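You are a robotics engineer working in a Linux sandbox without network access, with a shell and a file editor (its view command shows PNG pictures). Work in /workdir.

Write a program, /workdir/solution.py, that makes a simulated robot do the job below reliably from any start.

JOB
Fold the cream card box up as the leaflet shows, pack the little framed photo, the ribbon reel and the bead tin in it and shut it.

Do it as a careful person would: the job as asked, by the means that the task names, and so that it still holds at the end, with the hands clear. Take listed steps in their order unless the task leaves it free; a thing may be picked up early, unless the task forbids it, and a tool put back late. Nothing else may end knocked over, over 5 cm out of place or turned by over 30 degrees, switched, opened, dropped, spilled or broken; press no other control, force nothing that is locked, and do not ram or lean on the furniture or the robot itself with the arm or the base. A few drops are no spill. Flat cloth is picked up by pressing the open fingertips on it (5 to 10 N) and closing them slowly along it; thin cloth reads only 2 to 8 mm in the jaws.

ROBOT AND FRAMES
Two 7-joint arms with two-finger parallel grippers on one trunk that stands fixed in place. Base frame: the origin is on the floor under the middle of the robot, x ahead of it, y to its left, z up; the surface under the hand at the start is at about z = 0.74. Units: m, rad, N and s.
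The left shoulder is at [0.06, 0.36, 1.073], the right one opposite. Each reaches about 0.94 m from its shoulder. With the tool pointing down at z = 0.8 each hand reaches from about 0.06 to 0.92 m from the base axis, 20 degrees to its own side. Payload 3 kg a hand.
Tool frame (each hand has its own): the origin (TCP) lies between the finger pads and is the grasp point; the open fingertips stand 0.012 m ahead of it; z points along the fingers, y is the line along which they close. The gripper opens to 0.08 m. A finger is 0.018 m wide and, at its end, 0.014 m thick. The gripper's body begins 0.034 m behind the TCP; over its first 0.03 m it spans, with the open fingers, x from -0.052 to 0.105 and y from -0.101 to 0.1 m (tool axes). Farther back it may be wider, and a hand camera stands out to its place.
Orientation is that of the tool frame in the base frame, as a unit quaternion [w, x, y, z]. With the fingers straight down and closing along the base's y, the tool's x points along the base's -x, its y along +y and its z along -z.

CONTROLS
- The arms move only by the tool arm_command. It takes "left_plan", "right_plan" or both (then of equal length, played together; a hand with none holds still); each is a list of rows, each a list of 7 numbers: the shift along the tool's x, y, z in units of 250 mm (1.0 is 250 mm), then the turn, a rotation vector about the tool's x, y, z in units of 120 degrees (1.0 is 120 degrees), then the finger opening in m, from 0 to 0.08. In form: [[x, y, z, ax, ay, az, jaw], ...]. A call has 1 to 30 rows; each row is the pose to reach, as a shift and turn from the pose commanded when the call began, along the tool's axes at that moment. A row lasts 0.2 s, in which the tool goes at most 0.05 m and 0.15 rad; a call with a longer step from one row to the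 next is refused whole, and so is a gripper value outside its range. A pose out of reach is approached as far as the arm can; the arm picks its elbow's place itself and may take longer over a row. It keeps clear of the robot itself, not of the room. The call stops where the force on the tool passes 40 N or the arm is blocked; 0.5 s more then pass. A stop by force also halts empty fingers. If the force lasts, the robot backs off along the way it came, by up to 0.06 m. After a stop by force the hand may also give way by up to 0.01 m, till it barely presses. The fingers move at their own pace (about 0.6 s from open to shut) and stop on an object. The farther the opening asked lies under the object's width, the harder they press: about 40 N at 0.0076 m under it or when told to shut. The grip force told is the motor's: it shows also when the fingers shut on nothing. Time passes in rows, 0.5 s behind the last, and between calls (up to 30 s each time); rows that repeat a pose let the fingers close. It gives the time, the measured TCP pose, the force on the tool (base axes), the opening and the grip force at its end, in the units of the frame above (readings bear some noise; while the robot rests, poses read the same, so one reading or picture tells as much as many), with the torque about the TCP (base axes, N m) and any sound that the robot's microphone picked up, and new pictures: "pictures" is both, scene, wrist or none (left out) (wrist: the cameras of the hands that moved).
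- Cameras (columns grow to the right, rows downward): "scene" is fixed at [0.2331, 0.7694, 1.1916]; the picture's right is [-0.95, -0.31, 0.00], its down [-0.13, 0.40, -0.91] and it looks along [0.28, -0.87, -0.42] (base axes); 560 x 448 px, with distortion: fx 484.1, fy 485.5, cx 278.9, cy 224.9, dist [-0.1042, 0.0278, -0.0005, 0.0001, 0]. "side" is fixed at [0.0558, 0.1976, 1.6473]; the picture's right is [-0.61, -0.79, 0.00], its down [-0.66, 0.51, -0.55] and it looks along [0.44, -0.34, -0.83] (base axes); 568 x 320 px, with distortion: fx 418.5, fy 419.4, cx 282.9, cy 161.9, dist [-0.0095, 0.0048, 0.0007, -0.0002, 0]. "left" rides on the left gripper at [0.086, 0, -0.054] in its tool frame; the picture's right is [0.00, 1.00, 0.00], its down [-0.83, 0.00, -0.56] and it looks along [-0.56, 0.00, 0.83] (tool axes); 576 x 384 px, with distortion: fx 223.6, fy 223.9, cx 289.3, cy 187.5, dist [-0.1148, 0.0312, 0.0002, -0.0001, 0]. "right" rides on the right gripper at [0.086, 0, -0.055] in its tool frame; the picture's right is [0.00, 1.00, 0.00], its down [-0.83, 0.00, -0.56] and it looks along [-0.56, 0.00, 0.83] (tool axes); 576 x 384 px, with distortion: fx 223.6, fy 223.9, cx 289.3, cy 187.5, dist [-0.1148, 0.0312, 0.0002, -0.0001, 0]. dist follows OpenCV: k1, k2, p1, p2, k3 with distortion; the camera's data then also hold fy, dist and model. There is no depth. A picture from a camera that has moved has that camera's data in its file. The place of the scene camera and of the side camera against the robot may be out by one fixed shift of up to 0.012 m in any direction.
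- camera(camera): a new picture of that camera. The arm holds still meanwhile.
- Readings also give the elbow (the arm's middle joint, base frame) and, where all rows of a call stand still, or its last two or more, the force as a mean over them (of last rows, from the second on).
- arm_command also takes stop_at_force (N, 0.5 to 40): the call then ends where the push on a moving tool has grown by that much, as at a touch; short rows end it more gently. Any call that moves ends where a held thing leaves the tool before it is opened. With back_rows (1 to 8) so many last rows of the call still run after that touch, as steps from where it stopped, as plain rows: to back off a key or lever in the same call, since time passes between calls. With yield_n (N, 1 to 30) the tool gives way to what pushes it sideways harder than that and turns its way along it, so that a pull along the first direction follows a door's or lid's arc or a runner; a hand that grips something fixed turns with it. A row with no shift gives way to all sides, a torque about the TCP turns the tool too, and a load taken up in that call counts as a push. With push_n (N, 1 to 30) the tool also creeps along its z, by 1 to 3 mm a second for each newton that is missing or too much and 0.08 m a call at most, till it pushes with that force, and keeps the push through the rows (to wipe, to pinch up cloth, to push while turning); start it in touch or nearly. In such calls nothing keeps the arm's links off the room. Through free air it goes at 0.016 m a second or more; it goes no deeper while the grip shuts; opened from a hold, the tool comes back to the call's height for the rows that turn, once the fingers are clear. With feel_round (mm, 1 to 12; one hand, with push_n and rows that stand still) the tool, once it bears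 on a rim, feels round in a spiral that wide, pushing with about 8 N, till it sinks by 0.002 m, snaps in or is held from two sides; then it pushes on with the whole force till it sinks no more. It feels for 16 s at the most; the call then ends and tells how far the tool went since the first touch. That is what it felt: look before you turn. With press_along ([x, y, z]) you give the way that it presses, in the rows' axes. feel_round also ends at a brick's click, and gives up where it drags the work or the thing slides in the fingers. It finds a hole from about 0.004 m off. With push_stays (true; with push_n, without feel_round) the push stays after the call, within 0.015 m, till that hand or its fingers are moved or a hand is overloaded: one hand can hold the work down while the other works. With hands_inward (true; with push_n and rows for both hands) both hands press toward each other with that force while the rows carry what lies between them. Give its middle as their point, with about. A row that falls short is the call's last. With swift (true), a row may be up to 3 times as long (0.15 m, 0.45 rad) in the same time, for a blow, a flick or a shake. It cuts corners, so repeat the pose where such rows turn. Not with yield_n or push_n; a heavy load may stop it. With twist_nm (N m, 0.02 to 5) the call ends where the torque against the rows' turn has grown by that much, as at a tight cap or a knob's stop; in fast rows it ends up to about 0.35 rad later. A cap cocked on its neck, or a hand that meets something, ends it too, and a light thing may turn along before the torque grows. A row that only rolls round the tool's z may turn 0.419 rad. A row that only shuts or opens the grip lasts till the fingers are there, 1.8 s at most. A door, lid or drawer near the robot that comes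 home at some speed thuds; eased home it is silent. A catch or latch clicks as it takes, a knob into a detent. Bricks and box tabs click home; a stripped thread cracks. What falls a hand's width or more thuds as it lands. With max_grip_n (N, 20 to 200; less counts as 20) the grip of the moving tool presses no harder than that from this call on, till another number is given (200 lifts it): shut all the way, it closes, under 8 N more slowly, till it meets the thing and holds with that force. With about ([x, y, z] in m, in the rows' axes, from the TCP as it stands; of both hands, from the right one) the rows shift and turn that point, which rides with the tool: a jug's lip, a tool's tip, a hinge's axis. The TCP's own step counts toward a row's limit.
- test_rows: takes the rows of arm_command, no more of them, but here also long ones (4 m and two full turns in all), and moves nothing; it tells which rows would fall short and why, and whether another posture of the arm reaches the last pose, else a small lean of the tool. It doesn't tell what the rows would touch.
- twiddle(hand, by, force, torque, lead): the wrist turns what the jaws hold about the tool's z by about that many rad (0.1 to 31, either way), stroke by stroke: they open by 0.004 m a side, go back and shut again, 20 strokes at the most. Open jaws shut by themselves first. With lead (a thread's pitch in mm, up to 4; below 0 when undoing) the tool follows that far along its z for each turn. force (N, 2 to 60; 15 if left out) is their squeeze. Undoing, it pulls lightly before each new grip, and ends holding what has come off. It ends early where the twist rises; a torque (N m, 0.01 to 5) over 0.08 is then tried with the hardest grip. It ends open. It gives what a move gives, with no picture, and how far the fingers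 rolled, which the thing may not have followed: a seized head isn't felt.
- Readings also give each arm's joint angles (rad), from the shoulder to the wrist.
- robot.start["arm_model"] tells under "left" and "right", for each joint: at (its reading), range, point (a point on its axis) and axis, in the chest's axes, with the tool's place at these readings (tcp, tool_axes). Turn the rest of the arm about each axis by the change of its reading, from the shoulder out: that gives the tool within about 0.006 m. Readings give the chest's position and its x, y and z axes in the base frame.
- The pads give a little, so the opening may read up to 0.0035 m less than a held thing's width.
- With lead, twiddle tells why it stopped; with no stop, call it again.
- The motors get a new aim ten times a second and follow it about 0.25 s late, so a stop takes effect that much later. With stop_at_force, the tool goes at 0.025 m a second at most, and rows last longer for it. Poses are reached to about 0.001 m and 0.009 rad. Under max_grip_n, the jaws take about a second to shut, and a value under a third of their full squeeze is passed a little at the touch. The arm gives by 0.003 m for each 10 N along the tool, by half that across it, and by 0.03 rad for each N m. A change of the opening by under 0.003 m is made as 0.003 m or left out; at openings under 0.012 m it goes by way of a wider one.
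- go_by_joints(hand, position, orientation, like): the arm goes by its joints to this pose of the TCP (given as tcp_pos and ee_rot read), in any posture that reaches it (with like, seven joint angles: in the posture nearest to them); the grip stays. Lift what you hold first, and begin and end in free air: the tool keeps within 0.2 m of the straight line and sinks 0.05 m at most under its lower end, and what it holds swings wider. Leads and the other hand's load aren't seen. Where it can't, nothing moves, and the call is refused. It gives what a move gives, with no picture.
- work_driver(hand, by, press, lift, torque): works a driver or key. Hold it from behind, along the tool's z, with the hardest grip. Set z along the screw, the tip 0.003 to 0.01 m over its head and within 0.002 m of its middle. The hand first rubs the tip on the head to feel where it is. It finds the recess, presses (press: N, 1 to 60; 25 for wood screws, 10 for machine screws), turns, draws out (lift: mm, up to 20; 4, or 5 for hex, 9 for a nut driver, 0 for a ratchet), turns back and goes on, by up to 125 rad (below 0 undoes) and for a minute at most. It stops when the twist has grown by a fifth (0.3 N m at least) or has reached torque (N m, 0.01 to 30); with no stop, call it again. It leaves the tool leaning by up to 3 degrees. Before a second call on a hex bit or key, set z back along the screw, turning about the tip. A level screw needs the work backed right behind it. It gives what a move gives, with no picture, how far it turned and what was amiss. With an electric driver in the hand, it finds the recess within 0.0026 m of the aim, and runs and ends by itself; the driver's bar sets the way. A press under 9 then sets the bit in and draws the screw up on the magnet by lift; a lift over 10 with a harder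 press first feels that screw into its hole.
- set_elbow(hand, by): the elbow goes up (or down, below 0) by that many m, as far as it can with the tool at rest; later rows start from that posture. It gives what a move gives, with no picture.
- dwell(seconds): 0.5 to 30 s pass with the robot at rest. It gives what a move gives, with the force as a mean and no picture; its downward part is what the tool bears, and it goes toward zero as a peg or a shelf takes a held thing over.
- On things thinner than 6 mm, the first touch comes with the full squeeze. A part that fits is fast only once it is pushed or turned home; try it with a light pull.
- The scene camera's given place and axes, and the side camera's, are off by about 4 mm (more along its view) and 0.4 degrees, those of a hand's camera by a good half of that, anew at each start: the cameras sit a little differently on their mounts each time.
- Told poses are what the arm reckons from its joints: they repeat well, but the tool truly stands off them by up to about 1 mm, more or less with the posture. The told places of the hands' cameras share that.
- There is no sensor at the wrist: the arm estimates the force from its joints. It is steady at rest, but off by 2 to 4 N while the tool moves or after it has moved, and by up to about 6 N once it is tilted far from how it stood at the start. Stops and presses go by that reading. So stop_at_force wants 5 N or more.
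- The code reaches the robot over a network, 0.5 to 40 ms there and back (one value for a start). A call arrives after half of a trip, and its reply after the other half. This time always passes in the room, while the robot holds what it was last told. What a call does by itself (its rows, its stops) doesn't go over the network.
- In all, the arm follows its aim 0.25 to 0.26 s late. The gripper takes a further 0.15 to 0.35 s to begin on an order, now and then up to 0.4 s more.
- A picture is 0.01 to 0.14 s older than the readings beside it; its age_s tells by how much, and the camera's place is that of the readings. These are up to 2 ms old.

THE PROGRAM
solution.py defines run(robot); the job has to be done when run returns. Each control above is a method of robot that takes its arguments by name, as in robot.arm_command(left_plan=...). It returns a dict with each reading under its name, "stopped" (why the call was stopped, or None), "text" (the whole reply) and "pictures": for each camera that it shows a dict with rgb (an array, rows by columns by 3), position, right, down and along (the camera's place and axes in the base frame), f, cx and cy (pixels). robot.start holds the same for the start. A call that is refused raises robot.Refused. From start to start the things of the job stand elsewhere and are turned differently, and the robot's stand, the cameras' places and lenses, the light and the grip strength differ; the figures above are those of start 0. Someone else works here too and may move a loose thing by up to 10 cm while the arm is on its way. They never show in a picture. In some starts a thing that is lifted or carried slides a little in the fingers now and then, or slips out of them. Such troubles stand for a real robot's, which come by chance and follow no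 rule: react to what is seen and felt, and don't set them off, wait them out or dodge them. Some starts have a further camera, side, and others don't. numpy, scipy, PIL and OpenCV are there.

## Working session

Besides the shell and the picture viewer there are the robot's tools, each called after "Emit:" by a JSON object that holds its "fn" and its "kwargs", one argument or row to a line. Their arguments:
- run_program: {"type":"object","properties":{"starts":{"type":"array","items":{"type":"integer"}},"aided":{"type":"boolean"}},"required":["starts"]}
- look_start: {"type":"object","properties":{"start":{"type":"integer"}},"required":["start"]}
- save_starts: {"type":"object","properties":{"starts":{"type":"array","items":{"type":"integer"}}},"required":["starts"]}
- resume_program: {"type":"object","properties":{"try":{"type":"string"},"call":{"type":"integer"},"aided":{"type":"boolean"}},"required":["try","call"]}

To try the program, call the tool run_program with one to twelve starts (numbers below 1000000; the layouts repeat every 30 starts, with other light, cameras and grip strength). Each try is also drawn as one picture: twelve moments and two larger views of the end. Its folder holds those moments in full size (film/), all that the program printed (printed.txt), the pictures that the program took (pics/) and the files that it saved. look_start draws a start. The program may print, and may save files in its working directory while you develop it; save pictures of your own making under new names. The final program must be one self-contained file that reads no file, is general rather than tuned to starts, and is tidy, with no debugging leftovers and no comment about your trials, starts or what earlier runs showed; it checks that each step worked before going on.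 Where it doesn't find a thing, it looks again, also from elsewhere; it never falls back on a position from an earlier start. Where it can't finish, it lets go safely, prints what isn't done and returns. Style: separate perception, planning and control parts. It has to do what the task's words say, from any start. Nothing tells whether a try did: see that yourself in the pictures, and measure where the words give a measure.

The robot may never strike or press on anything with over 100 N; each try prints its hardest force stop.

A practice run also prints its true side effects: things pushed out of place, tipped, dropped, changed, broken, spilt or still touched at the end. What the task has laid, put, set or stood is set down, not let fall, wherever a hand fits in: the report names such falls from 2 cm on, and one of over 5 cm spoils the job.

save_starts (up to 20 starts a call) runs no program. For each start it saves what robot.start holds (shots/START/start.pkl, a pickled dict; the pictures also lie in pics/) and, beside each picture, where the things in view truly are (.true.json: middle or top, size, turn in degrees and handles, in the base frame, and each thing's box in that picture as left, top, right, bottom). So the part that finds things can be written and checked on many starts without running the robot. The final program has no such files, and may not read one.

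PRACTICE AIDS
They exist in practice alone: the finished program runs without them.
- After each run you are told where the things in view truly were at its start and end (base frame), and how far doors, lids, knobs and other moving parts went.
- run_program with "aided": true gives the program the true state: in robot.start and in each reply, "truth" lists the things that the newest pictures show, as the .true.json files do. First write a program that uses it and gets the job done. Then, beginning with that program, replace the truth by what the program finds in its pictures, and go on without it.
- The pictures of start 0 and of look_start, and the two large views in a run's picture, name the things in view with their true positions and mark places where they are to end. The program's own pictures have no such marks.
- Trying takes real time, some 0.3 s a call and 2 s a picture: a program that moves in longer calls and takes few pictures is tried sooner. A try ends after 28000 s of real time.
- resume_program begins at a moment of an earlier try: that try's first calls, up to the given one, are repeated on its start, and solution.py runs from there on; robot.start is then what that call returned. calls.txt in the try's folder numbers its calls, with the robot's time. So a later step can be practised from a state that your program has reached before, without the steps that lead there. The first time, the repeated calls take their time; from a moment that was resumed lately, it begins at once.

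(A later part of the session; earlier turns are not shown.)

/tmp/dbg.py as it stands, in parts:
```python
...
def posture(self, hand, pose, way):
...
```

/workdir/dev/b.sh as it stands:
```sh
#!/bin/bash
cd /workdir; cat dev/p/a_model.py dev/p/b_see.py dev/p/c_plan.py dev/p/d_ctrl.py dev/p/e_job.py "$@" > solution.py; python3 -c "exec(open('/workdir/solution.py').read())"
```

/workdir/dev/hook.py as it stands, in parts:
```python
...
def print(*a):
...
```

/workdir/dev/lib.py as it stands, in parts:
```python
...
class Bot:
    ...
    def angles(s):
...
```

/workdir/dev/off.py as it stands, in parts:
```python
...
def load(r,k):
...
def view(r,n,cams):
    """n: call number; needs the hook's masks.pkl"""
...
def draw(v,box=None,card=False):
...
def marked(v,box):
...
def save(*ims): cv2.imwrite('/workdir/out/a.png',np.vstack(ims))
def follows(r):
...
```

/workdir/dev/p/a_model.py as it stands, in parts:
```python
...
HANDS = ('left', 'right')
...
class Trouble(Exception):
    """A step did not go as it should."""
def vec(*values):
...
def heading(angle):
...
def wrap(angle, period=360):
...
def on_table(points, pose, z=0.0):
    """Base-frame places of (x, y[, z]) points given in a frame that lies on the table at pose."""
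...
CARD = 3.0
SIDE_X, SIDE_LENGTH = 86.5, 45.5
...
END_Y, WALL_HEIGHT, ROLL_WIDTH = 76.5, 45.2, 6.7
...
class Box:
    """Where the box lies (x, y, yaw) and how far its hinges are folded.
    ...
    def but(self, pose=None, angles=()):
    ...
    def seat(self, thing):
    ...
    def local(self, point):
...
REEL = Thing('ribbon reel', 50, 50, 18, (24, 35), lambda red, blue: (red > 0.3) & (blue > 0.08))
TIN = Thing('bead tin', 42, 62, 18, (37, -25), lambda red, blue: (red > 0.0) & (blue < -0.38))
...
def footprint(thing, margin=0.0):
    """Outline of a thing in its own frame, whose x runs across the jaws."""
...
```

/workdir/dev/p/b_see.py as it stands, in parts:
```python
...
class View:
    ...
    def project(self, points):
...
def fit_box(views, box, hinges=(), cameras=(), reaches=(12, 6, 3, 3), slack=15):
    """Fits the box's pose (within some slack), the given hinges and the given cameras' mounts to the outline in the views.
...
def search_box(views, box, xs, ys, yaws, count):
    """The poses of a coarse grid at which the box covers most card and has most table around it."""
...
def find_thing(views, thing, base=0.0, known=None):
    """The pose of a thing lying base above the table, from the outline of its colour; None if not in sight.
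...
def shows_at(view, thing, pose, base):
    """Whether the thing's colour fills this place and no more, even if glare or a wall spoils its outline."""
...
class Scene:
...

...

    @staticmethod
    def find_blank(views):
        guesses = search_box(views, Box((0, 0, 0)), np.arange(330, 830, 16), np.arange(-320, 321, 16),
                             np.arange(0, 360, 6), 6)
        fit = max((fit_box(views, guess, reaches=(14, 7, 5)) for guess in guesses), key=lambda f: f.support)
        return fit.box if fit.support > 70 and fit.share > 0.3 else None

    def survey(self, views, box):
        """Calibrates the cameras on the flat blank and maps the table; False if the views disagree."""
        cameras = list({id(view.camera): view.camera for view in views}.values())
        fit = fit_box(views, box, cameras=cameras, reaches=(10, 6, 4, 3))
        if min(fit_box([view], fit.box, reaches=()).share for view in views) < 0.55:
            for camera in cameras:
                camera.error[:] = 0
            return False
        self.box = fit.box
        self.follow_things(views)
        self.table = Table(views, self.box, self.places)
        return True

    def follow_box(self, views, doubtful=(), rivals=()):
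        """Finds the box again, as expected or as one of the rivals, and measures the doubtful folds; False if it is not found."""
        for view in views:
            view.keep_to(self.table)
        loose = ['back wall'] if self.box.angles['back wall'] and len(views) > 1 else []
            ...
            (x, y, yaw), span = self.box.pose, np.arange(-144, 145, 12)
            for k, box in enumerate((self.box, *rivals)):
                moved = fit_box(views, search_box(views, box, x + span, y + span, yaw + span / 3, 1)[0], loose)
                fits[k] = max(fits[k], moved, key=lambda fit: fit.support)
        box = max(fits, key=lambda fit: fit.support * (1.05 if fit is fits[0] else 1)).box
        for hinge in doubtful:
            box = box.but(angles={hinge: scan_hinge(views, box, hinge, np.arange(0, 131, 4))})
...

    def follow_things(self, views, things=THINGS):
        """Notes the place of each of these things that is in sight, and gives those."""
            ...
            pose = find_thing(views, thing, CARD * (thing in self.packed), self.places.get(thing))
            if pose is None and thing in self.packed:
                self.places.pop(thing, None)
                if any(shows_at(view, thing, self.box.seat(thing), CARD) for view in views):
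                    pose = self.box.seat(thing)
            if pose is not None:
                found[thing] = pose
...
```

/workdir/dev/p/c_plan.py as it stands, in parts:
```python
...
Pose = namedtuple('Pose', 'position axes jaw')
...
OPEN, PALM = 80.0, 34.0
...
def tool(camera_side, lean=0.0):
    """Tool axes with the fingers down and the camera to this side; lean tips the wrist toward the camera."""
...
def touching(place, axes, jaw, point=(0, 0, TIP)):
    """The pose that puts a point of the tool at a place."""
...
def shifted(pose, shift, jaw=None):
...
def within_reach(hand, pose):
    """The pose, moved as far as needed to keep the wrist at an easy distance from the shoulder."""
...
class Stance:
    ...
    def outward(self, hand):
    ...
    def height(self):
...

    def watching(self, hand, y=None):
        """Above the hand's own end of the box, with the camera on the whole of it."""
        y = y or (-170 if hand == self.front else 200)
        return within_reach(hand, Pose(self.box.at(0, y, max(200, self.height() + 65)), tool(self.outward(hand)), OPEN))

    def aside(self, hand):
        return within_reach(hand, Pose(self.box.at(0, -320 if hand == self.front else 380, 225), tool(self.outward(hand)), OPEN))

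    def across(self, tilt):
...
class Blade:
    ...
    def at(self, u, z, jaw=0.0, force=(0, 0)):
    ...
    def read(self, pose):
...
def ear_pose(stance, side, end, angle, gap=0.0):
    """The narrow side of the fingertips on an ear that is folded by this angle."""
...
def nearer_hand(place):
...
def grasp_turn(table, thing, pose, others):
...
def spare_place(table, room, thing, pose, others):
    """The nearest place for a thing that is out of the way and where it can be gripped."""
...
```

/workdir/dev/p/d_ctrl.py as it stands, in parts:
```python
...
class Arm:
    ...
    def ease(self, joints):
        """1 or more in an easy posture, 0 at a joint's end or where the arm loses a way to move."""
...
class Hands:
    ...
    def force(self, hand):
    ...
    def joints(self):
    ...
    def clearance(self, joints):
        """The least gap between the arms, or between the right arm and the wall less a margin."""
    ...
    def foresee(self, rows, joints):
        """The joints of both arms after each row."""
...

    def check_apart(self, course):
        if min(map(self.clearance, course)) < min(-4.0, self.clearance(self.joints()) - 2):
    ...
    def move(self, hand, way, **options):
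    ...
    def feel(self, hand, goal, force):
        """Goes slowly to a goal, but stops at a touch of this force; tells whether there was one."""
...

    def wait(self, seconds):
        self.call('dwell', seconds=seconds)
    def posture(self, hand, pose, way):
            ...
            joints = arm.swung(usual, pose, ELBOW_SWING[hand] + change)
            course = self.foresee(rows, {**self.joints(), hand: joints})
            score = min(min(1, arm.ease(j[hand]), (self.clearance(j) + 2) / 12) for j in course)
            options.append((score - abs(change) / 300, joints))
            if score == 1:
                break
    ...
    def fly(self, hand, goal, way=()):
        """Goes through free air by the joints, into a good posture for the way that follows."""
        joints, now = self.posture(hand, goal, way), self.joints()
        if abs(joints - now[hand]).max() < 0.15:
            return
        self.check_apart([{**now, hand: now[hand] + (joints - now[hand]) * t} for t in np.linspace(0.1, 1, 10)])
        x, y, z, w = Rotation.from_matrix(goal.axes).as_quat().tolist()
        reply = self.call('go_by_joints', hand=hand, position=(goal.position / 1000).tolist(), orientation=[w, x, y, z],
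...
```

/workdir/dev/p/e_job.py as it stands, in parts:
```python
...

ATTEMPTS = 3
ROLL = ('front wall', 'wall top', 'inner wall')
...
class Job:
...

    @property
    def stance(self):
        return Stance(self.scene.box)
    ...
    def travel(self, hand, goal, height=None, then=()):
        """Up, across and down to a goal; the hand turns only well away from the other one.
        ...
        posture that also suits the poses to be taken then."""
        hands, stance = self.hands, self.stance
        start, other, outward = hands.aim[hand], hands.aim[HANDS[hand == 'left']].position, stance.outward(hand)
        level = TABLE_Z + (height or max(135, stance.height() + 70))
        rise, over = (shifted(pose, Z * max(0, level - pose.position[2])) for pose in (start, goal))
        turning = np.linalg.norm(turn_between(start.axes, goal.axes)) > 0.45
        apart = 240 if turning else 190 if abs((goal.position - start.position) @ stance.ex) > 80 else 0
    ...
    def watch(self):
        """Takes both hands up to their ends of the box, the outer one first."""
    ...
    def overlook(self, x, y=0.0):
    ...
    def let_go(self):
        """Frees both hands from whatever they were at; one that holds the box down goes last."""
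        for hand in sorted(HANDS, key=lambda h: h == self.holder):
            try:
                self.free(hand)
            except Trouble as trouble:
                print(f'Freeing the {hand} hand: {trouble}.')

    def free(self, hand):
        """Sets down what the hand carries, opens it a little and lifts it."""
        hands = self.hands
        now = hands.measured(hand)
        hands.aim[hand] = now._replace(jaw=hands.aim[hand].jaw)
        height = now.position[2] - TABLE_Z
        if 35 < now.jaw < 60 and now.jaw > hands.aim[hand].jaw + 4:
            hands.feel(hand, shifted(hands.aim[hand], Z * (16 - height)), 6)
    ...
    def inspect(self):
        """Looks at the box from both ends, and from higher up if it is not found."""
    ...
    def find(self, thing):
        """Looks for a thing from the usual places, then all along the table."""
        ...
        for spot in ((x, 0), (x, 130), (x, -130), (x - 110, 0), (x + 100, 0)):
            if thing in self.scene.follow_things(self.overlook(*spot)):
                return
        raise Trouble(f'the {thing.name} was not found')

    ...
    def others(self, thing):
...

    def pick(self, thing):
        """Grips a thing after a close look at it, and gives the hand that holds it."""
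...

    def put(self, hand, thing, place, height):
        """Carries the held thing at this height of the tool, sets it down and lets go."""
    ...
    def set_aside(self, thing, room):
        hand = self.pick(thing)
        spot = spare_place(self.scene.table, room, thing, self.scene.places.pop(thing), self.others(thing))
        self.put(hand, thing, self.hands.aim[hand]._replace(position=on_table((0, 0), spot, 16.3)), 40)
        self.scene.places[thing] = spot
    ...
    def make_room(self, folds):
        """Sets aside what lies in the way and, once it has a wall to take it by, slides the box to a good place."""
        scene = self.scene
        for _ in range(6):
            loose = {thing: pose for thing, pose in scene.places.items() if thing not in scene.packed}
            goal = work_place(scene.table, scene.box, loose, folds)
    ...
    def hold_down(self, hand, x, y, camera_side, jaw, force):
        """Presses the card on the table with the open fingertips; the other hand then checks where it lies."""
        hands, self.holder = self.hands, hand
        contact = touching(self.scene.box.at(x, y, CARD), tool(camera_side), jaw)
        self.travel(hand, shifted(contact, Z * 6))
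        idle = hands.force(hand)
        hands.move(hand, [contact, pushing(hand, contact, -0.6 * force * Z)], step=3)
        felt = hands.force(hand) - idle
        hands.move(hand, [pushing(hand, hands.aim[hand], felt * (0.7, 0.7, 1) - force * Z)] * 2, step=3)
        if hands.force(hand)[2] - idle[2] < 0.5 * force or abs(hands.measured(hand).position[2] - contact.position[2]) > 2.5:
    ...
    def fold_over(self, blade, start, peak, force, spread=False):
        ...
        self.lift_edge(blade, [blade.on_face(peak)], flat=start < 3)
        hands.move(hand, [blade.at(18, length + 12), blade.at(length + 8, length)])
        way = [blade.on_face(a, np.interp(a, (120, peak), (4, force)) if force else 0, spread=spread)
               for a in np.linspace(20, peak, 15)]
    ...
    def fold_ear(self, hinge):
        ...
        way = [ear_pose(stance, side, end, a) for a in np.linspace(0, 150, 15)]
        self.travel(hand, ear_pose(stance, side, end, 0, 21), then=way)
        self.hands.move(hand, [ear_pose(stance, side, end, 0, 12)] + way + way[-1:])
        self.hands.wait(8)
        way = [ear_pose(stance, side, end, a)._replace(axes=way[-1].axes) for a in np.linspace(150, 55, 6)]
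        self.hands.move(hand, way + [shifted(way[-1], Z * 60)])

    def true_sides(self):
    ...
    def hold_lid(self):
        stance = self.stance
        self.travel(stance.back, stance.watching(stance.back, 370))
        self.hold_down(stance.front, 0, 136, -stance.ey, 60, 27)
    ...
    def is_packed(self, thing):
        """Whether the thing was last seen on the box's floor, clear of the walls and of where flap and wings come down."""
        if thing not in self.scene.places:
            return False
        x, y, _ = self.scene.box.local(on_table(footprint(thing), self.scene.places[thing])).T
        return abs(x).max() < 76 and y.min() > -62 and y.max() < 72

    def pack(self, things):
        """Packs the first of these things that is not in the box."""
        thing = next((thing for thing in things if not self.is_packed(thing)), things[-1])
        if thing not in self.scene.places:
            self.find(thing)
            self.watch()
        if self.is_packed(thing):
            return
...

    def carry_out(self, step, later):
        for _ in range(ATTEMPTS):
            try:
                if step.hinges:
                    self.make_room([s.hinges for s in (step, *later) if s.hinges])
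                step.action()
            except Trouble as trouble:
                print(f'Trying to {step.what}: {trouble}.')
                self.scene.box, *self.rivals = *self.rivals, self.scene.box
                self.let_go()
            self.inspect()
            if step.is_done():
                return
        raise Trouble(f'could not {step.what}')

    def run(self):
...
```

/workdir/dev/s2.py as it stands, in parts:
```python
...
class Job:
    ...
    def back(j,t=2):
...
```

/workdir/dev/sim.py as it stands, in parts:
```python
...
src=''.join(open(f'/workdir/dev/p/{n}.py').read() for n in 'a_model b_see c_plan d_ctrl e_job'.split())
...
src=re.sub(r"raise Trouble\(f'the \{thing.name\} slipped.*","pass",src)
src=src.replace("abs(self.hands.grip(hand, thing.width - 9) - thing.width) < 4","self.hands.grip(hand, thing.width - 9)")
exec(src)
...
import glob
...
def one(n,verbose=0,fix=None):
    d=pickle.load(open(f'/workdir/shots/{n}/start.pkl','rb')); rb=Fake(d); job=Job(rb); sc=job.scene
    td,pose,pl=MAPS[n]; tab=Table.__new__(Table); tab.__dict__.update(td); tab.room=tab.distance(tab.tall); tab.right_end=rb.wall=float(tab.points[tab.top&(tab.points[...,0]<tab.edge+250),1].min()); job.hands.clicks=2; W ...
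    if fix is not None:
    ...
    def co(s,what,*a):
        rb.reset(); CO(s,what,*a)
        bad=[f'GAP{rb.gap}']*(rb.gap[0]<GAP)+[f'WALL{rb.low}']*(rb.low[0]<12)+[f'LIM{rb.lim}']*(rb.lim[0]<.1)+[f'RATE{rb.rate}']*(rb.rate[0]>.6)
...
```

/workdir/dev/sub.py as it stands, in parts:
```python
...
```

Emit:
{"fn": "resume_program", "kwargs": {
  "try": "082_start33",
  "call": 341,
  "aided": true
}}

```text
start 33: the program ran to its end; ended at 756 s after 16 calls; force stops 0; side effects: none; picture: runs/088_start33/film.png
truly, at the start (base frame, m): cream card box middle [0.627, 0.125, 0.741], turned 175.0 degrees; little framed photo middle [0.738, 0.387, 0.748], turned -107.0 degrees; cream card box inside top [0.627, 0.123, 0.743], turned 175.0 degrees; ribbon reel middle [0.593, 0.349, 0.749], turned -89.0 degrees; bead tin middle [0.646, -0.232, 0.749], turned -72.0 degrees; cream card box left lid wing middle [0.71, -0.078, 0.741], turned to 0.0 degrees (shut 90.0, open 0.0); cream card box lid middle [0.611, -0.067, 0.741], turned to 0.0 degrees (shut 90.0, open 0.0); cream card box lid flap middle [0.604, -0.157, 0.741], turned to 0.0 degrees (shut 90.0, open 0.0); cream card box right front ear middle [0.527, 0.235, 0.741], turned to -0.0 degrees (shut 90.0, open 0.0); cream card box inner wall middle [0.639, 0.275, 0.741], turned to 0.0 degrees (shut 90.0, open 0.0); cream card box wall top middle [0.637, 0.25, 0.741], turned to -0.0 degrees (shut 90.0, open 0.0); cream card box front wall middle [0.635, 0.224, 0.741], turned to -0.0 degrees (shut 90.0, open 0.0); cream card box left back ear middle [0.727, 0.018, 0.741], turned to 0.0 degrees (shut 90.0, open 0.0); cream card box back wall middle [0.619, 0.026, 0.741], turned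 to -0.0 degrees (shut 90.0, open 0.0); cream card box right lid wing middle [0.512, -0.062, 0.741], turned to 0.0 degrees (shut 90.0, open 0.0); cream card box right side middle [0.518, 0.134, 0.741], turned to 0.0 degrees (shut 90.0, open 0.0)
truly, at the end (base frame, m): cream card box middle [0.551, 0.044, 0.791], turned -179.0 degrees; little framed photo middle [0.738, 0.387, 0.748], turned -107.0 degrees; cream card box inside top [0.551, 0.042, 0.791], turned -179.0 degrees; ribbon reel middle [0.593, 0.349, 0.749], turned -89.0 degrees; bead tin middle [0.7, -0.256, 0.749], turned -73.0 degrees; cream card box front wall middle [0.55, 0.088, 0.858], turned to 89.3 degrees (shut 90.0, open 0.0); cream card box wall top middle [0.55, 0.071, 0.873], turned to 88.5 degrees (shut 90.0, open 0.0); cream card box inner wall middle [0.55, 0.082, 0.854], turned to 90.6 degrees (shut 90.0, open 0.0); cream card box left front ear middle [0.608, 0.086, 0.856], turned to 89.6 degrees (shut 90.0, open 0.0); cream card box right front ear middle [0.492, 0.084, 0.856], turned to 89.6 degrees (shut 90.0, open 0.0); cream card box right lid wing middle [0.473, -0.135, 0.759], turned to 94.0 degrees (shut 90.0, open 0.0); cream card box left lid wing middle [0.635, -0.132, 0.759], turned to 93.2 degrees (shut 90.0, open 0.0); cream card box lid flap middle [0.555, -0.212, 0.757], turned to 57.3 degrees (shut 90.0, open 0.0); cream card box lid middle [0.554, -0.131, 0.742], turned to -0.0 degrees (shut 90.0, open 0.0); cream card box right side middle [0.464, 0.028, 0.808], turned to 89.1 degrees (shut 90.0, open 0.0); cream card box left side middle [0.638, 0.031, 0.808], turned to 89.1 degrees (shut 90.0, open 0.0)
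truly, parts that move: cream card box left lid wing turns from 90 (shut) to 0 (open) degrees: 0 at the start, 0 to 156.8 on the way, 93.2 at the end; cream card box lid turns from 90 (shut) to 0 (open) degrees: 0 at the start, -0.1 to 0.2 on the way, -0 at the end; cream card box lid flap turns from 90 (shut) to 0 (open) degrees: 0 at the start, 0 to 98.8 on the way, 57.3 at the end; cream card box right front ear turns from 90 (shut) to 0 (open) degrees: -0 at the start, -27.9 to 159.3 on the way, 89.6 at the end; cream card box inner wall turns from 90 (shut) to 0 (open) degrees: 0 at the start, 0 to 107.7 on the way, 90.6 at the end; cream card box wall top turns from 90 (shut) to 0 (open) degrees: -0 at the start, -0.2 to 97.6 on the way, 88.5 at the end; cream card box front wall turns from 90 (shut) to 0 (open) degrees: -0 at the start, -0.1 to 90.7 on the way, 89.3 at the end; cream card box left back ear turns from 90 (shut) to 0 (open) degrees: 0 at the start, -23.6 to 155.5 on the way, 91.1 at the end
345 191.51018190555087
349 163.00929170410802
353 164.0817594891668
357 292.9417726504114
```

```bash
cd /workdir && cp runs/082_start33/state12.pkl runs/088_start33/ && cat > /tmp/v.py <<'EOF'
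exec(open('/workdir/dev/off.py').read())
r='088_start33'; sc,cams,st=load(r,12); ims=[]
true=sc.box.but((551.0,61.3,181),{'back wall':41,'flap':57.3})
for n in (345,349,353,357):
    vs=[view(r,m,cams) for m in (n-1,n)]
    for dy,db in ((0,0),(6,4),(-6,-4)):
        sc.box=true.but(true.pose+(0,dy,0),{'flap':62,'back wall':41+db}); ok=sc.follow_box(vs,['flap'],[sc.box.but(angles={'flap':0})])
        print(n,ok,sc.box.pose,round(sc.box.angles['back wall'],1),round(sc.box.angles['flap'],1),[(lambda g:(g.support,round(g.share,2)))(fit_box([v],sc.box,reaches=())) for v in vs])
    ims.append(np.hstack([marked(v,true)[:,620+150:1240-150] for v in vs]))
save(np.hstack(ims[:2]),np.hstack(ims[2:]))
EOF
python3 /tmp/v.py
```

```text
345 True [551.6  61.6 180.5] 40.6 61.1 [(108, 0.88), (125, 0.92)]
345 True [551.6  61.6 180.5] 40.6 61.1 [(108, 0.88), (127, 0.92)]
345 True [551.6  61.6 180.5] 40.6 61.1 [(108, 0.88), (127, 0.92)]
349 True [551.7  61.5 180.5] 40.3 61.4 [(140, 0.91), (139, 0.9)]
349 True [551.7  61.5 180.5] 40.3 61.4 [(140, 0.91), (139, 0.9)]
349 True [551.7  61.4 180.5] 40.3 61.4 [(140, 0.91), (139, 0.9)]
353 True [551.6  61.3 180.6] 40.3 60.8 [(136, 0.9), (123, 0.8)]
353 True [551.6  61.3 180.6] 40.3 60.9 [(138, 0.9), (123, 0.8)]
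353 True [551.6  61.3 180.6] 40.3 60.7 [(136, 0.9), (123, 0.8)]
357 True [551.1  60.7 180.6] 40.6 62.4 [(94, 0.61), (128, 0.91)]
357 True [551.1  60.7 180.6] 40.6 62.4 [(93, 0.61), (130, 0.92)]
357 True [551.1  60.7 180.6] 40.6 62.5 [(92, 0.6), (129, 0.91)]
```

View /workdir/out/a.png

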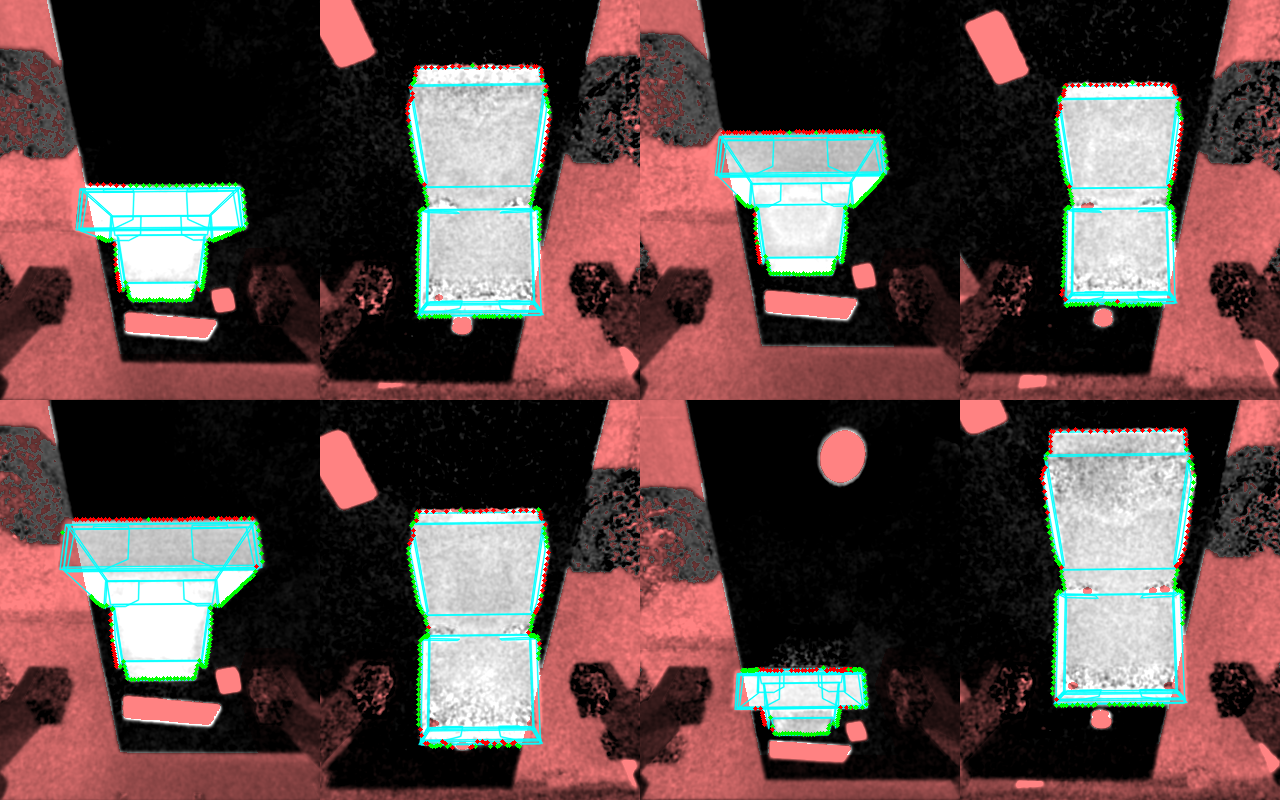

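```bash
cd /workdir && cat > /tmp/e.py <<'EOF'
exec(open('/workdir/dev/sub.py').read())
sub('c_plan',
"""    def watching(self, hand, y=None):
        \"\"\"Above the hand's own end of the box, with the camera on the whole of it.\"\"\"
        y = y or (-170 if hand == self.front else 200)
        return within_reach(hand, Pose(self.box.at(0, y, max(200, self.height() + 65)), tool(self.outward(hand)), OPEN))

    def aside(self, hand):
        return within_reach(hand, Pose(self.box.at(0, -320 if hand == self.front else 380, 225), tool(self.outward(hand)), OPEN))
""",
"""    def above(self, hand, y, z):
        return within_reach(hand, Pose(self.box.at(0, y, z), tool(self.outward(hand)), OPEN))

    def watching(self, hand):
        \"\"\"Above the hand's own end of the box, with the camera on the whole of it.\"\"\"
        if self.box.tipped:
            return self.above(hand, -70 if hand == self.front else 210, 265)
        return self.above(hand, -170 if hand == self.front else 200, max(200, self.height() + 65))

    def aside(self, hand):
        return self.above(hand, -320 if hand == self.front else 380, 225)
""")
sub('a_model',
"""    @property
    def axes(self):""",
"""    def toppled(self):
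        return Box(self.pose, self.angles, not self.tipped)

    @property
    def axes(self):""")
sub('b_see',
"""            for k, box in enumerate((self.box, *rivals)):
                moved = fit_box(views, search_box(views, box, x + span, y + span, yaw + span / 3, 1)[0], loose)
                fits[k] = max(fits[k], moved, key=lambda fit: fit.support)
        box = max(fits, key=lambda fit: fit.support * (1.05 if fit is fits[0] else 1)).box
""",
"""            for box in (self.box, *rivals, *[self.box.toppled()] * len(loose)):
                fits.append(fit_box(views, search_box(views, box, x + span, y + span, yaw + span / 3, 1)[0], loose))
        box = max(fits, key=lambda fit: fit.support * (1.05 if fit is fits[0] else 1)).box
""")
sub('d_ctrl',
"""            course = self.foresee(rows, {**self.joints(), hand: joints})
            score = min(min(1, arm.ease(j[hand]), (self.clearance(j) + 2) / 12) for j in course)
""",
"""            course = self.foresee(rows, {**self.joints(), hand: joints})
            score = min(1, *(arm.ease(j[hand]) for j in course),
                        *((self.clearance(j) + 2) / 12 for j in self.flight(hand, joints)[2:] + course))
""",
"""        joints, now = self.posture(hand, goal, way), self.joints()
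        if abs(joints - now[hand]).max() < 0.15:
            return
        self.check_apart([{**now, hand: now[hand] + (joints - now[hand]) * t} for t in np.linspace(0.1, 1, 10)])
""",
"""        joints = self.posture(hand, goal, way)
        if abs(joints - self.joints()[hand]).max() < 0.15:
            return
        self.check_apart(self.flight(hand, joints))
""",
"""    def check_apart(self, course):""",
"""    def flight(self, hand, joints):
        \"\"\"The joints of both arms while one goes straight to these.\"\"\"
        now = self.joints()
        return [{**now, hand: now[hand] + (joints - now[hand]) * t} for t in np.linspace(0.1, 1, 10)]

    def check_apart(self, course):""")
sub('e_job',
"ATTEMPTS = 3","ATTEMPTS = 4",
"self.travel(stance.back, stance.watching(stance.back, 370))","self.travel(stance.back, stance.above(stance.back, 370, 200))",
"""        hands, stance = self.hands, self.stance
        start, other, outward""",
"""        hands, stance = self.hands, self.stance
        if hand == self.holder:
            self.holder = None
            hands.move(hand, [shifted(hands.aim[hand], Z * 18)], step=6)
        start, other, outward""",
"""        hands, self.holder = self.hands, hand
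        contact = touching(self.scene.box.at(x, y, CARD), tool(camera_side), jaw)
        self.travel(hand, shifted(contact, Z * 6))
        idle = hands.force(hand)
""",
"""        hands = self.hands
        contact = touching(self.scene.box.at(x, y, CARD), tool(camera_side), jaw)
        self.travel(hand, shifted(contact, Z * 6))
        idle, self.holder = hands.force(hand), hand
""",
"felt * (0.7, 0.7, 1) - force * Z)] * 2", "(felt - force * Z) * (0.7, 0.7, 0.85))] * 2",
"""        for hand in sorted(HANDS, key=lambda h: h == self.holder):
            try:
                self.free(hand)
            except Trouble as trouble:
                print(f'Freeing the {hand} hand: {trouble}.')
""",
"""        busy = sorted(HANDS, key=lambda h: h == self.holder)
        self.holder = None
        for _ in range(2):
            busy = [hand for hand in busy if not self.attempt(f'free the {hand} hand', partial(self.free, hand))]
""",
"""        hands.move(hand, [blade.at(18, length + 12), blade.at(length + 8, length)])
""",
"""        hands.move(hand, [blade.at(18, length + 12), blade.at(length + 8, length)], step=15)
""",
"""        self.travel(hand, ear_pose(stance, side, end, 0, 21), then=way)
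        self.hands.move(hand, [ear_pose(stance, side, end, 0, 12)] + way + way[-1:])
        self.hands.wait(8)
        way = [ear_pose(stance, side, end, a)._replace(axes=way[-1].axes) for a in np.linspace(150, 55, 6)]
        self.hands.move(hand, way + [shifted(way[-1], Z * 60)])
""",
"""        back = [ear_pose(stance, side, end, a)._replace(axes=way[-1].axes) for a in np.linspace(150, 55, 6)]
        back.append(shifted(back[-1], Z * 125))
        self.travel(hand, ear_pose(stance, side, end, 0, 21), then=way + back)
        self.hands.move(hand, [ear_pose(stance, side, end, 0, 12)] + way + way[-1:])
        self.hands.wait(8)
        self.hands.move(hand, back)
""",
"""    def carry_out(self, step, later):
        for _ in range(ATTEMPTS):
            try:
                if step.hinges:
                    self.make_room([s.hinges for s in (step, *later) if s.hinges])
                step.action()
            except Trouble as trouble:
                print(f'Trying to {step.what}: {trouble}.')
                self.scene.box, *self.rivals = *self.rivals, self.scene.box
                self.let_go()
            self.inspect()
            if step.is_done():
                return
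        raise Trouble(f'could not {step.what}')
""",
"""    @staticmethod
    def attempt(what, *actions):
        \"\"\"Runs the actions in turn, and tells whether they all went through.\"\"\"
        try:
            for action in actions:
                action()
        except Trouble as trouble:
            print(f'Trying to {what}: {trouble}.')
            return False
        return True

    def carry_out(self, step, later):
        folds = [s.hinges for s in (step, *later) if s.hinges and step.hinges]
        for _ in range(ATTEMPTS):
            if not self.attempt(step.what, partial(self.make_room, folds), step.action):
                self.scene.box, *self.rivals = *self.rivals, self.scene.box
                self.let_go()
            if not self.attempt('look at the box', self.inspect):
                self.let_go()
                self.inspect()
            if step.is_done():
                return
        raise Trouble(f'could not {step.what}')
""",
"""        for _ in range(6):
            loose =""",
"""        for _ in range(6 if folds else 0):
            loose =""",
"""            try:
                self.let_go()
            except Trouble as second:
                print(f'The hands could not be lifted clear: {second}.')
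""",
"""            self.let_go()
""")
EOF
python3 /tmp/e.py; cat > /tmp/v.py <<'EOF'
exec(open('/workdir/dev/off.py').read())
ims=[]
for r,n,k in (('082_start34',417,16),('082_start38',567,16)):
    sc,cams,st=load(r,k); vs=[view(r,m,cams) for m in (n-1,n)]
    f=[f for f in follows(r) if f['n']==n][-1]; box=Box(*f['after']); t=f['truth']['bead tin']
    print(box.local(np.array(t['centre'])*1000),t['yaw'])
    row=[]
    for v in vs:
        p=find_thing([v],TIN,CARD); im=draw(v).copy(); im[TIN.colour(v.red,v.blue)[20:-20,20:-20]]//=np.uint8([1,2,1])
        if p is not None:
            print(box.local(on_table((0,0),p)),p[2]); cv2.polylines(im,[np.round((v.project(on_table(footprint(TIN),p,21))-20)*16).astype(np.int32)],True,(255,255,0),1,cv2.LINE_AA,4)
        else: print(None)
        c=v.project(np.array(t['centre'])*1000).astype(int)-20; row.append(cv2.resize(np.pad(im,((100,100),(100,100),(0,0)))[c[1]+30:c[1]+170,c[0]:c[0]+200],None,fx=3,fy=3))
    ims.append(np.hstack(row))
save(*ims)
EOF
python3 /tmp/v.py
```

```text
[ 36.5 -25.9  12. ] -89.0
None
[ 38.1 -33.6   0. ] 0.0027745491133213318
[ 34.6 -25.6  12. ] -89.0
None
[ 36.7 -32.3   0. ] 0.4550063065115391
```

View /workdir/out/a.png

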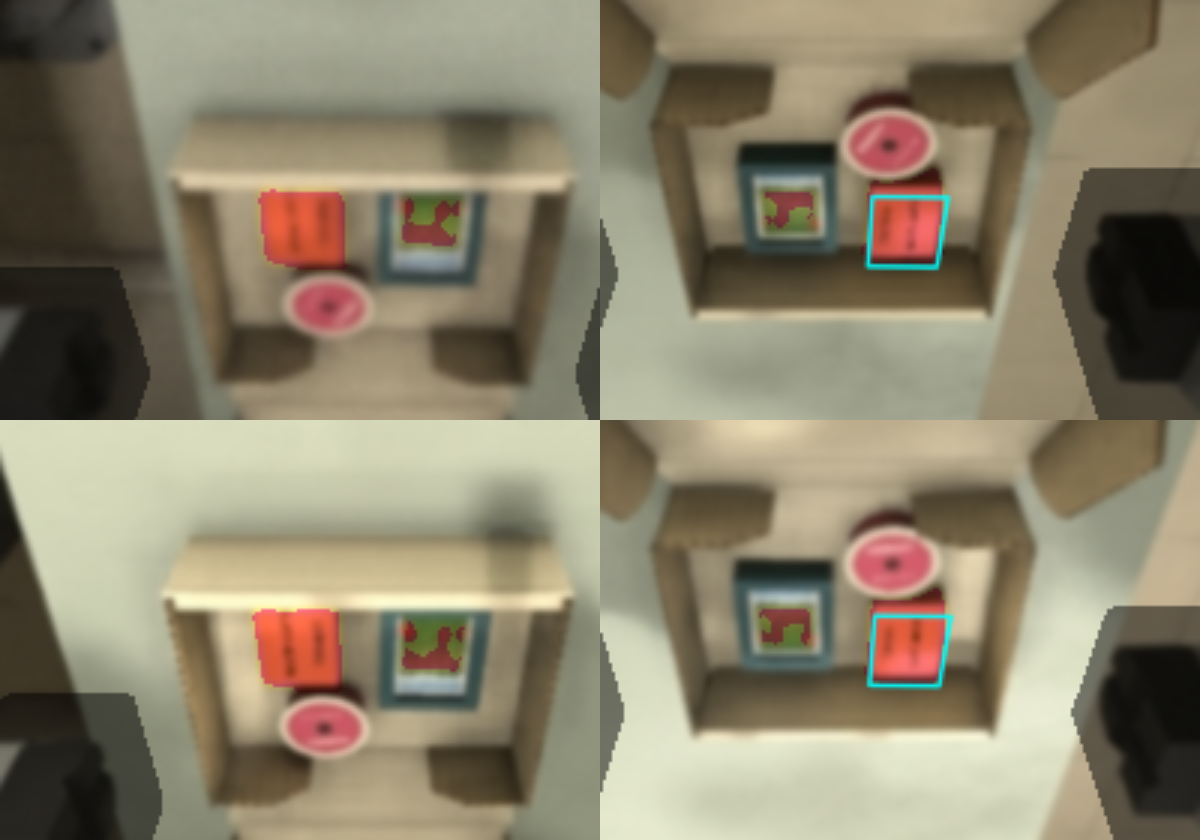

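```bash
cd /workdir && cat > /tmp/e.py <<'EOF'
exec(open('/workdir/dev/sub.py').read())
sub('b_see',
"""            if pose is None and thing in self.packed:
                self.places.pop(thing, None)
                if any(shows_at(view, thing, self.box.seat(thing), CARD) for view in views):
                    pose = self.box.seat(thing)
""",
"""            seat = self.box.seat(thing)
            if thing in self.packed and (pose is None or np.linalg.norm((pose - seat)[:2]) < 11):
                self.places.pop(thing, None)
                if any(shows_at(view, thing, seat, CARD) for view in views):
                    pose = seat
""")
s=open('/workdir/dev/p/e_job.py').read()
a=s.index("    def pick(self, thing):"); b=s.index("    def put(self, hand")
s=s[:a]+'''    def approach(self, thing):
        """Takes a close look at a thing; gives the hand that is then over it and its camera's bearing against the thing."""
        scene = self.scene
        for offset in (30, 10, 50, 30):
            if thing not in scene.places:
                self.find(thing)
            pose = scene.places.pop(thing)
            hand = nearer_hand(pose)
            turn = grasp_turn(scene.table, thing, pose, self.others(thing))
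            axes = tool(vec(*heading(pose[2] + turn), 0))
            other = HANDS[hand == 'left']
            self.travel(other, self.stance.aside(other))
            self.travel(hand, Pose(on_table((0, 0), pose, 125) - axes[:, 0] * offset, axes, OPEN))
            seen = find_thing([self.hands.view(hand)], thing, CARD * (thing in scene.packed))
            if seen is not None:
                seen[2] = pose[2] if thing is REEL else pose[2] + wrap(seen[2] - pose[2], 180)
                scene.places[thing] = seen
                if np.linalg.norm((seen - pose) * (1, 1, 0.7)) < 15:
                    return hand, turn
        raise Trouble(f'the {thing.name} was not seen from close by')

    def pick(self, hand, thing, turn):
        """Grips a thing that the hand has approached, and gives the place that it is taken from."""
        pose = self.scene.places[thing]
        inside = thing in self.scene.packed and np.all(abs(self.scene.box.local(on_table((0, 0), pose))[:2]) < (SIDE_X, END_Y))
        grip = Pose(on_table((0, 0), pose, 16 + CARD * inside), tool(vec(*heading(pose[2] + turn), 0)),
                    min(OPEN, thing.width + (9 if inside else 22)))
        self.travel(hand, shifted(grip, Z * 50 * inside), 70)
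        if inside and self.hands.feel(hand, grip, 10):
            raise Trouble(f'the fingers do not get down beside the {thing.name}')
        if abs(self.hands.grip(hand, thing.width - 9) - thing.width) > 4:
            self.hands.grip(hand, grip.jaw)
            raise Trouble(f'the fingers missed the {thing.name}')
        return self.scene.places.pop(thing)

'''+s[b:]
open('/workdir/dev/p/e_job.py','w').write(s)
sub('e_job',
"""            if thing in self.scene.follow_things(self.overlook(*spot)):
                return
""",
"""            if thing in self.scene.follow_things(self.overlook(*spot)):
                return self.watch()
""",
"""        hand = self.pick(thing)
        spot = spare_place(self.scene.table, room, thing, self.scene.places.pop(thing), self.others(thing))
""",
"""        hand, turn = self.approach(thing)
        spot = spare_place(self.scene.table, room, thing, self.scene.places[thing], self.others(thing))
        self.pick(hand, thing, turn)
""",
"""        if thing not in self.scene.places:
            self.find(thing)
            self.watch()
        if self.is_packed(thing):
            return
        stance = self.stance
        hand = self.pick(thing)
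        over_lid = stance.box.local(self.hands.aim[hand].position)[1] > END_Y
        self.scene.places.pop(thing)
        self.scene.packed.add(thing)
""",
"""        if thing not in self.scene.places:
            self.find(thing)
        if self.is_packed(thing):
            return
        hand, turn = self.approach(thing)
        if self.is_packed(thing):
            return
        stance = self.stance
        self.pick(hand, thing, turn)
        over_lid = stance.box.local(self.hands.aim[hand].position)[1] > END_Y
        self.scene.packed.add(thing)
""",
"""        \"\"\"Grips a thing that the hand has approached, and gives the place that it is taken from.\"\"\"""",
"""        \"\"\"Grips a thing that the hand has approached.\"\"\"""",
"""        return self.scene.places.pop(thing)

    def put""","""        del self.scene.places[thing]

    def put""")
sub('/workdir/dev/sim.py',
"""src=src.replace("abs(self.hands.grip(hand, thing.width - 9) - thing.width) < 4","self.hands.grip(hand, thing.width - 9)")""",
"""src=src.replace("abs(self.hands.grip(hand, thing.width - 9) - thing.width) > 4","not self.hands.grip(hand, thing.width - 9)")""",
"job.hands.clicks=2;","job.hands.clicks=2; import os; tab.right_end=rb.wall=float(os.environ.get('WALL',rb.wall));",
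"    def wait","    def wait") if 0 else None
s=open('/workdir/dev/sim.py').read()
s=s.replace('thing.width) < 4","self.hands.grip','thing.width) > 4","not self.hands.grip').replace("job.hands.clicks=2;","job.hands.clicks=2; import os; tab.right_end=rb.wall=float(os.environ.get('WALL',rb.wall));")
s=s.replace("        rb.reset(); CO(s,what,*a)","        pre=rb.low if what.what.endswith('near side') else (99,); rb.reset(); CO(s,what,*a); out.extend([f'   survey {pre}']*(pre[0]<25))")
open('/workdir/dev/sim.py','w').write(s)
EOF
python3 /tmp/e.py; cat dev/simall.sh; WALL=-626 timeout 560 sh dev/simall.sh e o | grep -v "^The box" | cut -c1-200
```

```text
cd /workdir; export OMP_NUM_THREADS=1 OPENBLAS_NUM_THREADS=1
(python3 dev/sim.py $1 > /tmp/a.txt 2>&1 & python3 dev/sim.py $2 > /tmp/b.txt 2>&1; wait); cat /tmp/a.txt /tmp/b.txt | grep -v "^The box" | cut -c1-170 | head -100
0 [523. -86.   4.] -> hoto reel (482, -60)  tin (452, -120) edge 332.0 -626.0 t 851
   fold the flap: RATE(0.7, 'left', 'attempt/inspect/watch')
2 [609.  -2. 152.] -> (562, 0) edge 432.0 -626.0 t 755
   fold the near wing: RATE(0.65, 'right', 'attempt/inspect/watch')
   pack the bead tin: WALL(11, 'attempt/pack/pick')
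4 [609.  98. 167.] ->  tin (558, 60) edge 428.0 -626.0 t 776
6 [535. -14. 177.] -> hoto (522, 0) edge 332.0 -626.0 t 778
   fold the near wing: RATE(0.72, 'right', 'attempt/inspect/watch')
   fold the flap: RATE(0.74, 'right', 'attempt/inspect/watch')
8 [542. 102. 169.] ->  tin  tin (498, 80) edge 288.0 -626.0 t 800
   fold the near wing: LIM(-0.06, 'right', 3, 'attempt/inspect/watch') RATE(1.17, 'right', 'attempt/inspect/watch')
10 [601.  46. 193.] -> (510, 60) edge 380.0 -626.0 t 757
   fold the near wing: RATE(1.03, 'right', 'attempt/fold_wing/fold_over/lift_edge')
   fold the flap: RATE(0.69, 'right', 'attempt/inspect/watch')
13 [673.  27.   8.] ->  tin (586, -40) edge 476.0 -626.0 t 780
16 [616.  27. 200.] -> (558, 40) edge 428.0 -626.0 t 755
   fold the near wing: RATE(0.64, 'right', 'attempt/inspect/watch')
19 [ 619. -138.  334.] -> reel (560, -60) edge 430.0 -626.0 t 781
23 [580.  71. 181.] ->  tin (474, 40) (464, 100) edge 384.0 -626.0 t 806
   fold the near wing: RATE(0.7, 'right', 'attempt/inspect/watch')
   fold the flap: RATE(0.64, 'right', 'attempt/inspect/watch')
26 [716.  87. 188.] -> (580, 60) edge 480.0 -626.0 t 756
   survey (21, 'survey/overlook/fly')
28 [567.  -0. 187.] -> hoto reel (492, 60) edge 332.0 -626.0 t 801
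   fold the near wing: RATE(0.75, 'right', 'attempt/fold_wing/fold_over/lift_edge')
1 [676.  89. 173.] ->  tin (590, 40) edge 480.0 -626.0 t 776
3 [627. 125. 175.] ->  tin (562, 60) edge 432.0 -626.0 t 776
5 [511. -13. 183.] ->  tin edge 332.0 -626.0 t 755
   fold the near wing: RATE(1.05, 'right', 'attempt/inspect/watch')
   fold the flap: RATE(0.68, 'right', 'attempt/inspect/watch')
7 [496.  52. 190.] -> reel (380, 40) hoto reel (510, 100) (410, 60) edge 280.0 -626.0 t 878
   fold the near back ear: WALL(11, 'attempt/fold_ear/fly') LIM(-0.05, 'right', 7, 'attempt/fold_ear')
   fold the near wing: GAP(4, 'attempt/fold_wing/fold_over', 11, 5) RATE(0.67, 'right', 'attempt/inspect/watch')
   fold the flap: LIM(-0.26, 'right', 3, 'attempt/fold_flap/fold_over/lift_edge') RATE(0.93, 'right', 'attempt/inspect/watch')
   pack the bead tin: LIM(-0.09, 'right', 3, 'attempt/pack/put/grip')
9 [619.  25. 179.] ->  tin reel (490, 60) edge 380.0 -626.0 t 802
   fold the near wing: RATE(0.8, 'right', 'attempt/fold_wing/fold_over/lift_edge')
11 [473.  35. 190.] ->  tin (410, 60)  tin (410, -20) hoto (490, 60) edge 280.0 -626.0 t 876
   fold the near back ear: LIM(0.03, 'right', 7, 'attempt/fold_ear')
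   roll and lock the front wall: LIM(0.03, 'left', 7, 'attempt/roll_front/seat_tabs')
   fold the back wall: RATE(0.67, 'right', 'attempt/inspect/watch')
   fold the near wing: RATE(0.77, 'right', 'attempt/inspect/watch')
14 [722.  92. 143.] -> reel  tin (594, 20) edge 484.0 -626.0 t 801
   survey (17, 'survey/overlook/fly')
17 [510.  37. 190.] -> reel (490, 60) (410, 60) edge 280.0 -626.0 t 803
   fold the near wing: RATE(0.77, 'right', 'attempt/inspect/watch')
   fold the flap: LIM(-0.27, 'right', 3, 'attempt/fold_flap/fold_over/lift_edge') RATE(0.93, 'right', 'attempt/inspect/watch')
   pack the bead tin: LIM(-0.13, 'right', 3, 'attempt/pack/put')
22 [618. -19. 218.] -> reel (562, 20) edge 432.0 -626.0 t 779
   fold the near wing: RATE(0.64, 'right', 'attempt/inspect/watch')
25 [712.  17. 192.] -> reel (590, 40) edge 480.0 -626.0 t 778
27 [ 470. -179.  342.] -> hoto reel (506, -100) edge 316.0 -626.0 t 803
   pack the bead tin: WALL(-9, 'attempt/pack/pick/grip')
```

```bash
cd /workdir && cat > /tmp/e.py <<'EOF'
exec(open('/workdir/dev/sub.py').read())
sub('d_ctrl',
"""            score = min(1, *(arm.ease(j[hand]) for j in course),
                        *((self.clearance(j) + 2) / 12 for j in self.flight(hand, joints)[2:] + course))
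""",
"""            score = min(1, *(arm.ease(j[hand]) for j in course), *((self.clearance(j) + 2) / 12 for j in course),
                        *((self.clearance(j) + 4) / 2 for j in self.flight(hand, joints)[2:]))
""")
EOF
python3 /tmp/e.py; timeout 560 sh dev/simall.sh e o | grep -v "^The box" | cut -c1-200
```

```text
0 [523. -86.   4.] -> hoto reel (482, -60)  tin (452, -120) edge 332.0 -732.0 t 851
   fold the flap: RATE(0.7, 'left', 'attempt/inspect/watch')
2 [609.  -2. 152.] -> (562, 0) edge 432.0 -780.0 t 755
4 [609.  98. 167.] ->  tin (558, 60) edge 428.0 -676.0 t 776
6 [535. -14. 177.] -> hoto (522, 0) edge 332.0 -772.0 t 777
8 [542. 102. 169.] ->  tin  tin (498, 80) edge 288.0 -676.0 t 800
   fold the near wing: RATE(0.61, 'right', 'attempt/inspect/watch')
10 [601.  46. 193.] -> (510, 60) edge 380.0 -728.0 t 757
13 [673.  27.   8.] ->  tin (586, -40) edge 476.0 -632.0 t 780
16 [616.  27. 200.] -> (558, 40) edge 428.0 -724.0 t 755
19 [ 619. -138.  334.] -> reel (560, -60) edge 430.0 -784.0 t 781
23 [580.  71. 181.] ->  tin (474, 40) (464, 100) edge 384.0 -680.0 t 804
   fold the flap: RATE(0.63, 'right', 'attempt/inspect/watch')
26 [716.  87. 188.] -> (580, 60) edge 480.0 -676.0 t 756
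28 [567.  -0. 187.] -> hoto reel (492, 60) edge 332.0 -776.0 t 801
1 [676.  89. 173.] ->  tin (590, 40) edge 480.0 -680.0 t 776
3 [627. 125. 175.] ->  tin (562, 60) edge 432.0 -628.0 t 776
5 [511. -13. 183.] ->  tin edge 332.0 -776.0 t 753
7 [496.  52. 190.] -> reel (380, 40) hoto reel (510, 100) (410, 60) edge 280.0 -720.0 t 878
   fold the near back ear: LIM(0.04, 'right', 7, 'attempt/fold_ear')
   fold the flap: RATE(0.67, 'right', 'attempt/inspect/watch')
9 [619.  25. 179.] ->  tin reel (490, 60) edge 380.0 -728.0 t 802
11 [473.  35. 190.] ->  tin (410, 60)  tin (410, -20) hoto (490, 60) edge 280.0 -728.0 t 876
   roll and lock the front wall: LIM(0.03, 'left', 7, 'attempt/roll_front/seat_tabs')
14 [722.  92. 143.] -> reel  tin (594, 20) edge 484.0 -680.0 t 801
17 [510.  37. 190.] -> reel (490, 60) (410, 60) edge 280.0 -728.0 t 803
   fold the flap: RATE(0.67, 'right', 'attempt/inspect/watch')
22 [618. -19. 218.] -> reel (562, 20) edge 432.0 -776.0 t 779
25 [712.  17. 192.] -> reel (590, 40) edge 480.0 -728.0 t 778
27 [ 470. -179.  342.] -> hoto reel (506, -100) edge 316.0 -800.0 t 803
```

```bash
cd /workdir && sh dev/b.sh dev/hook.py
```

```text
(no output)
```

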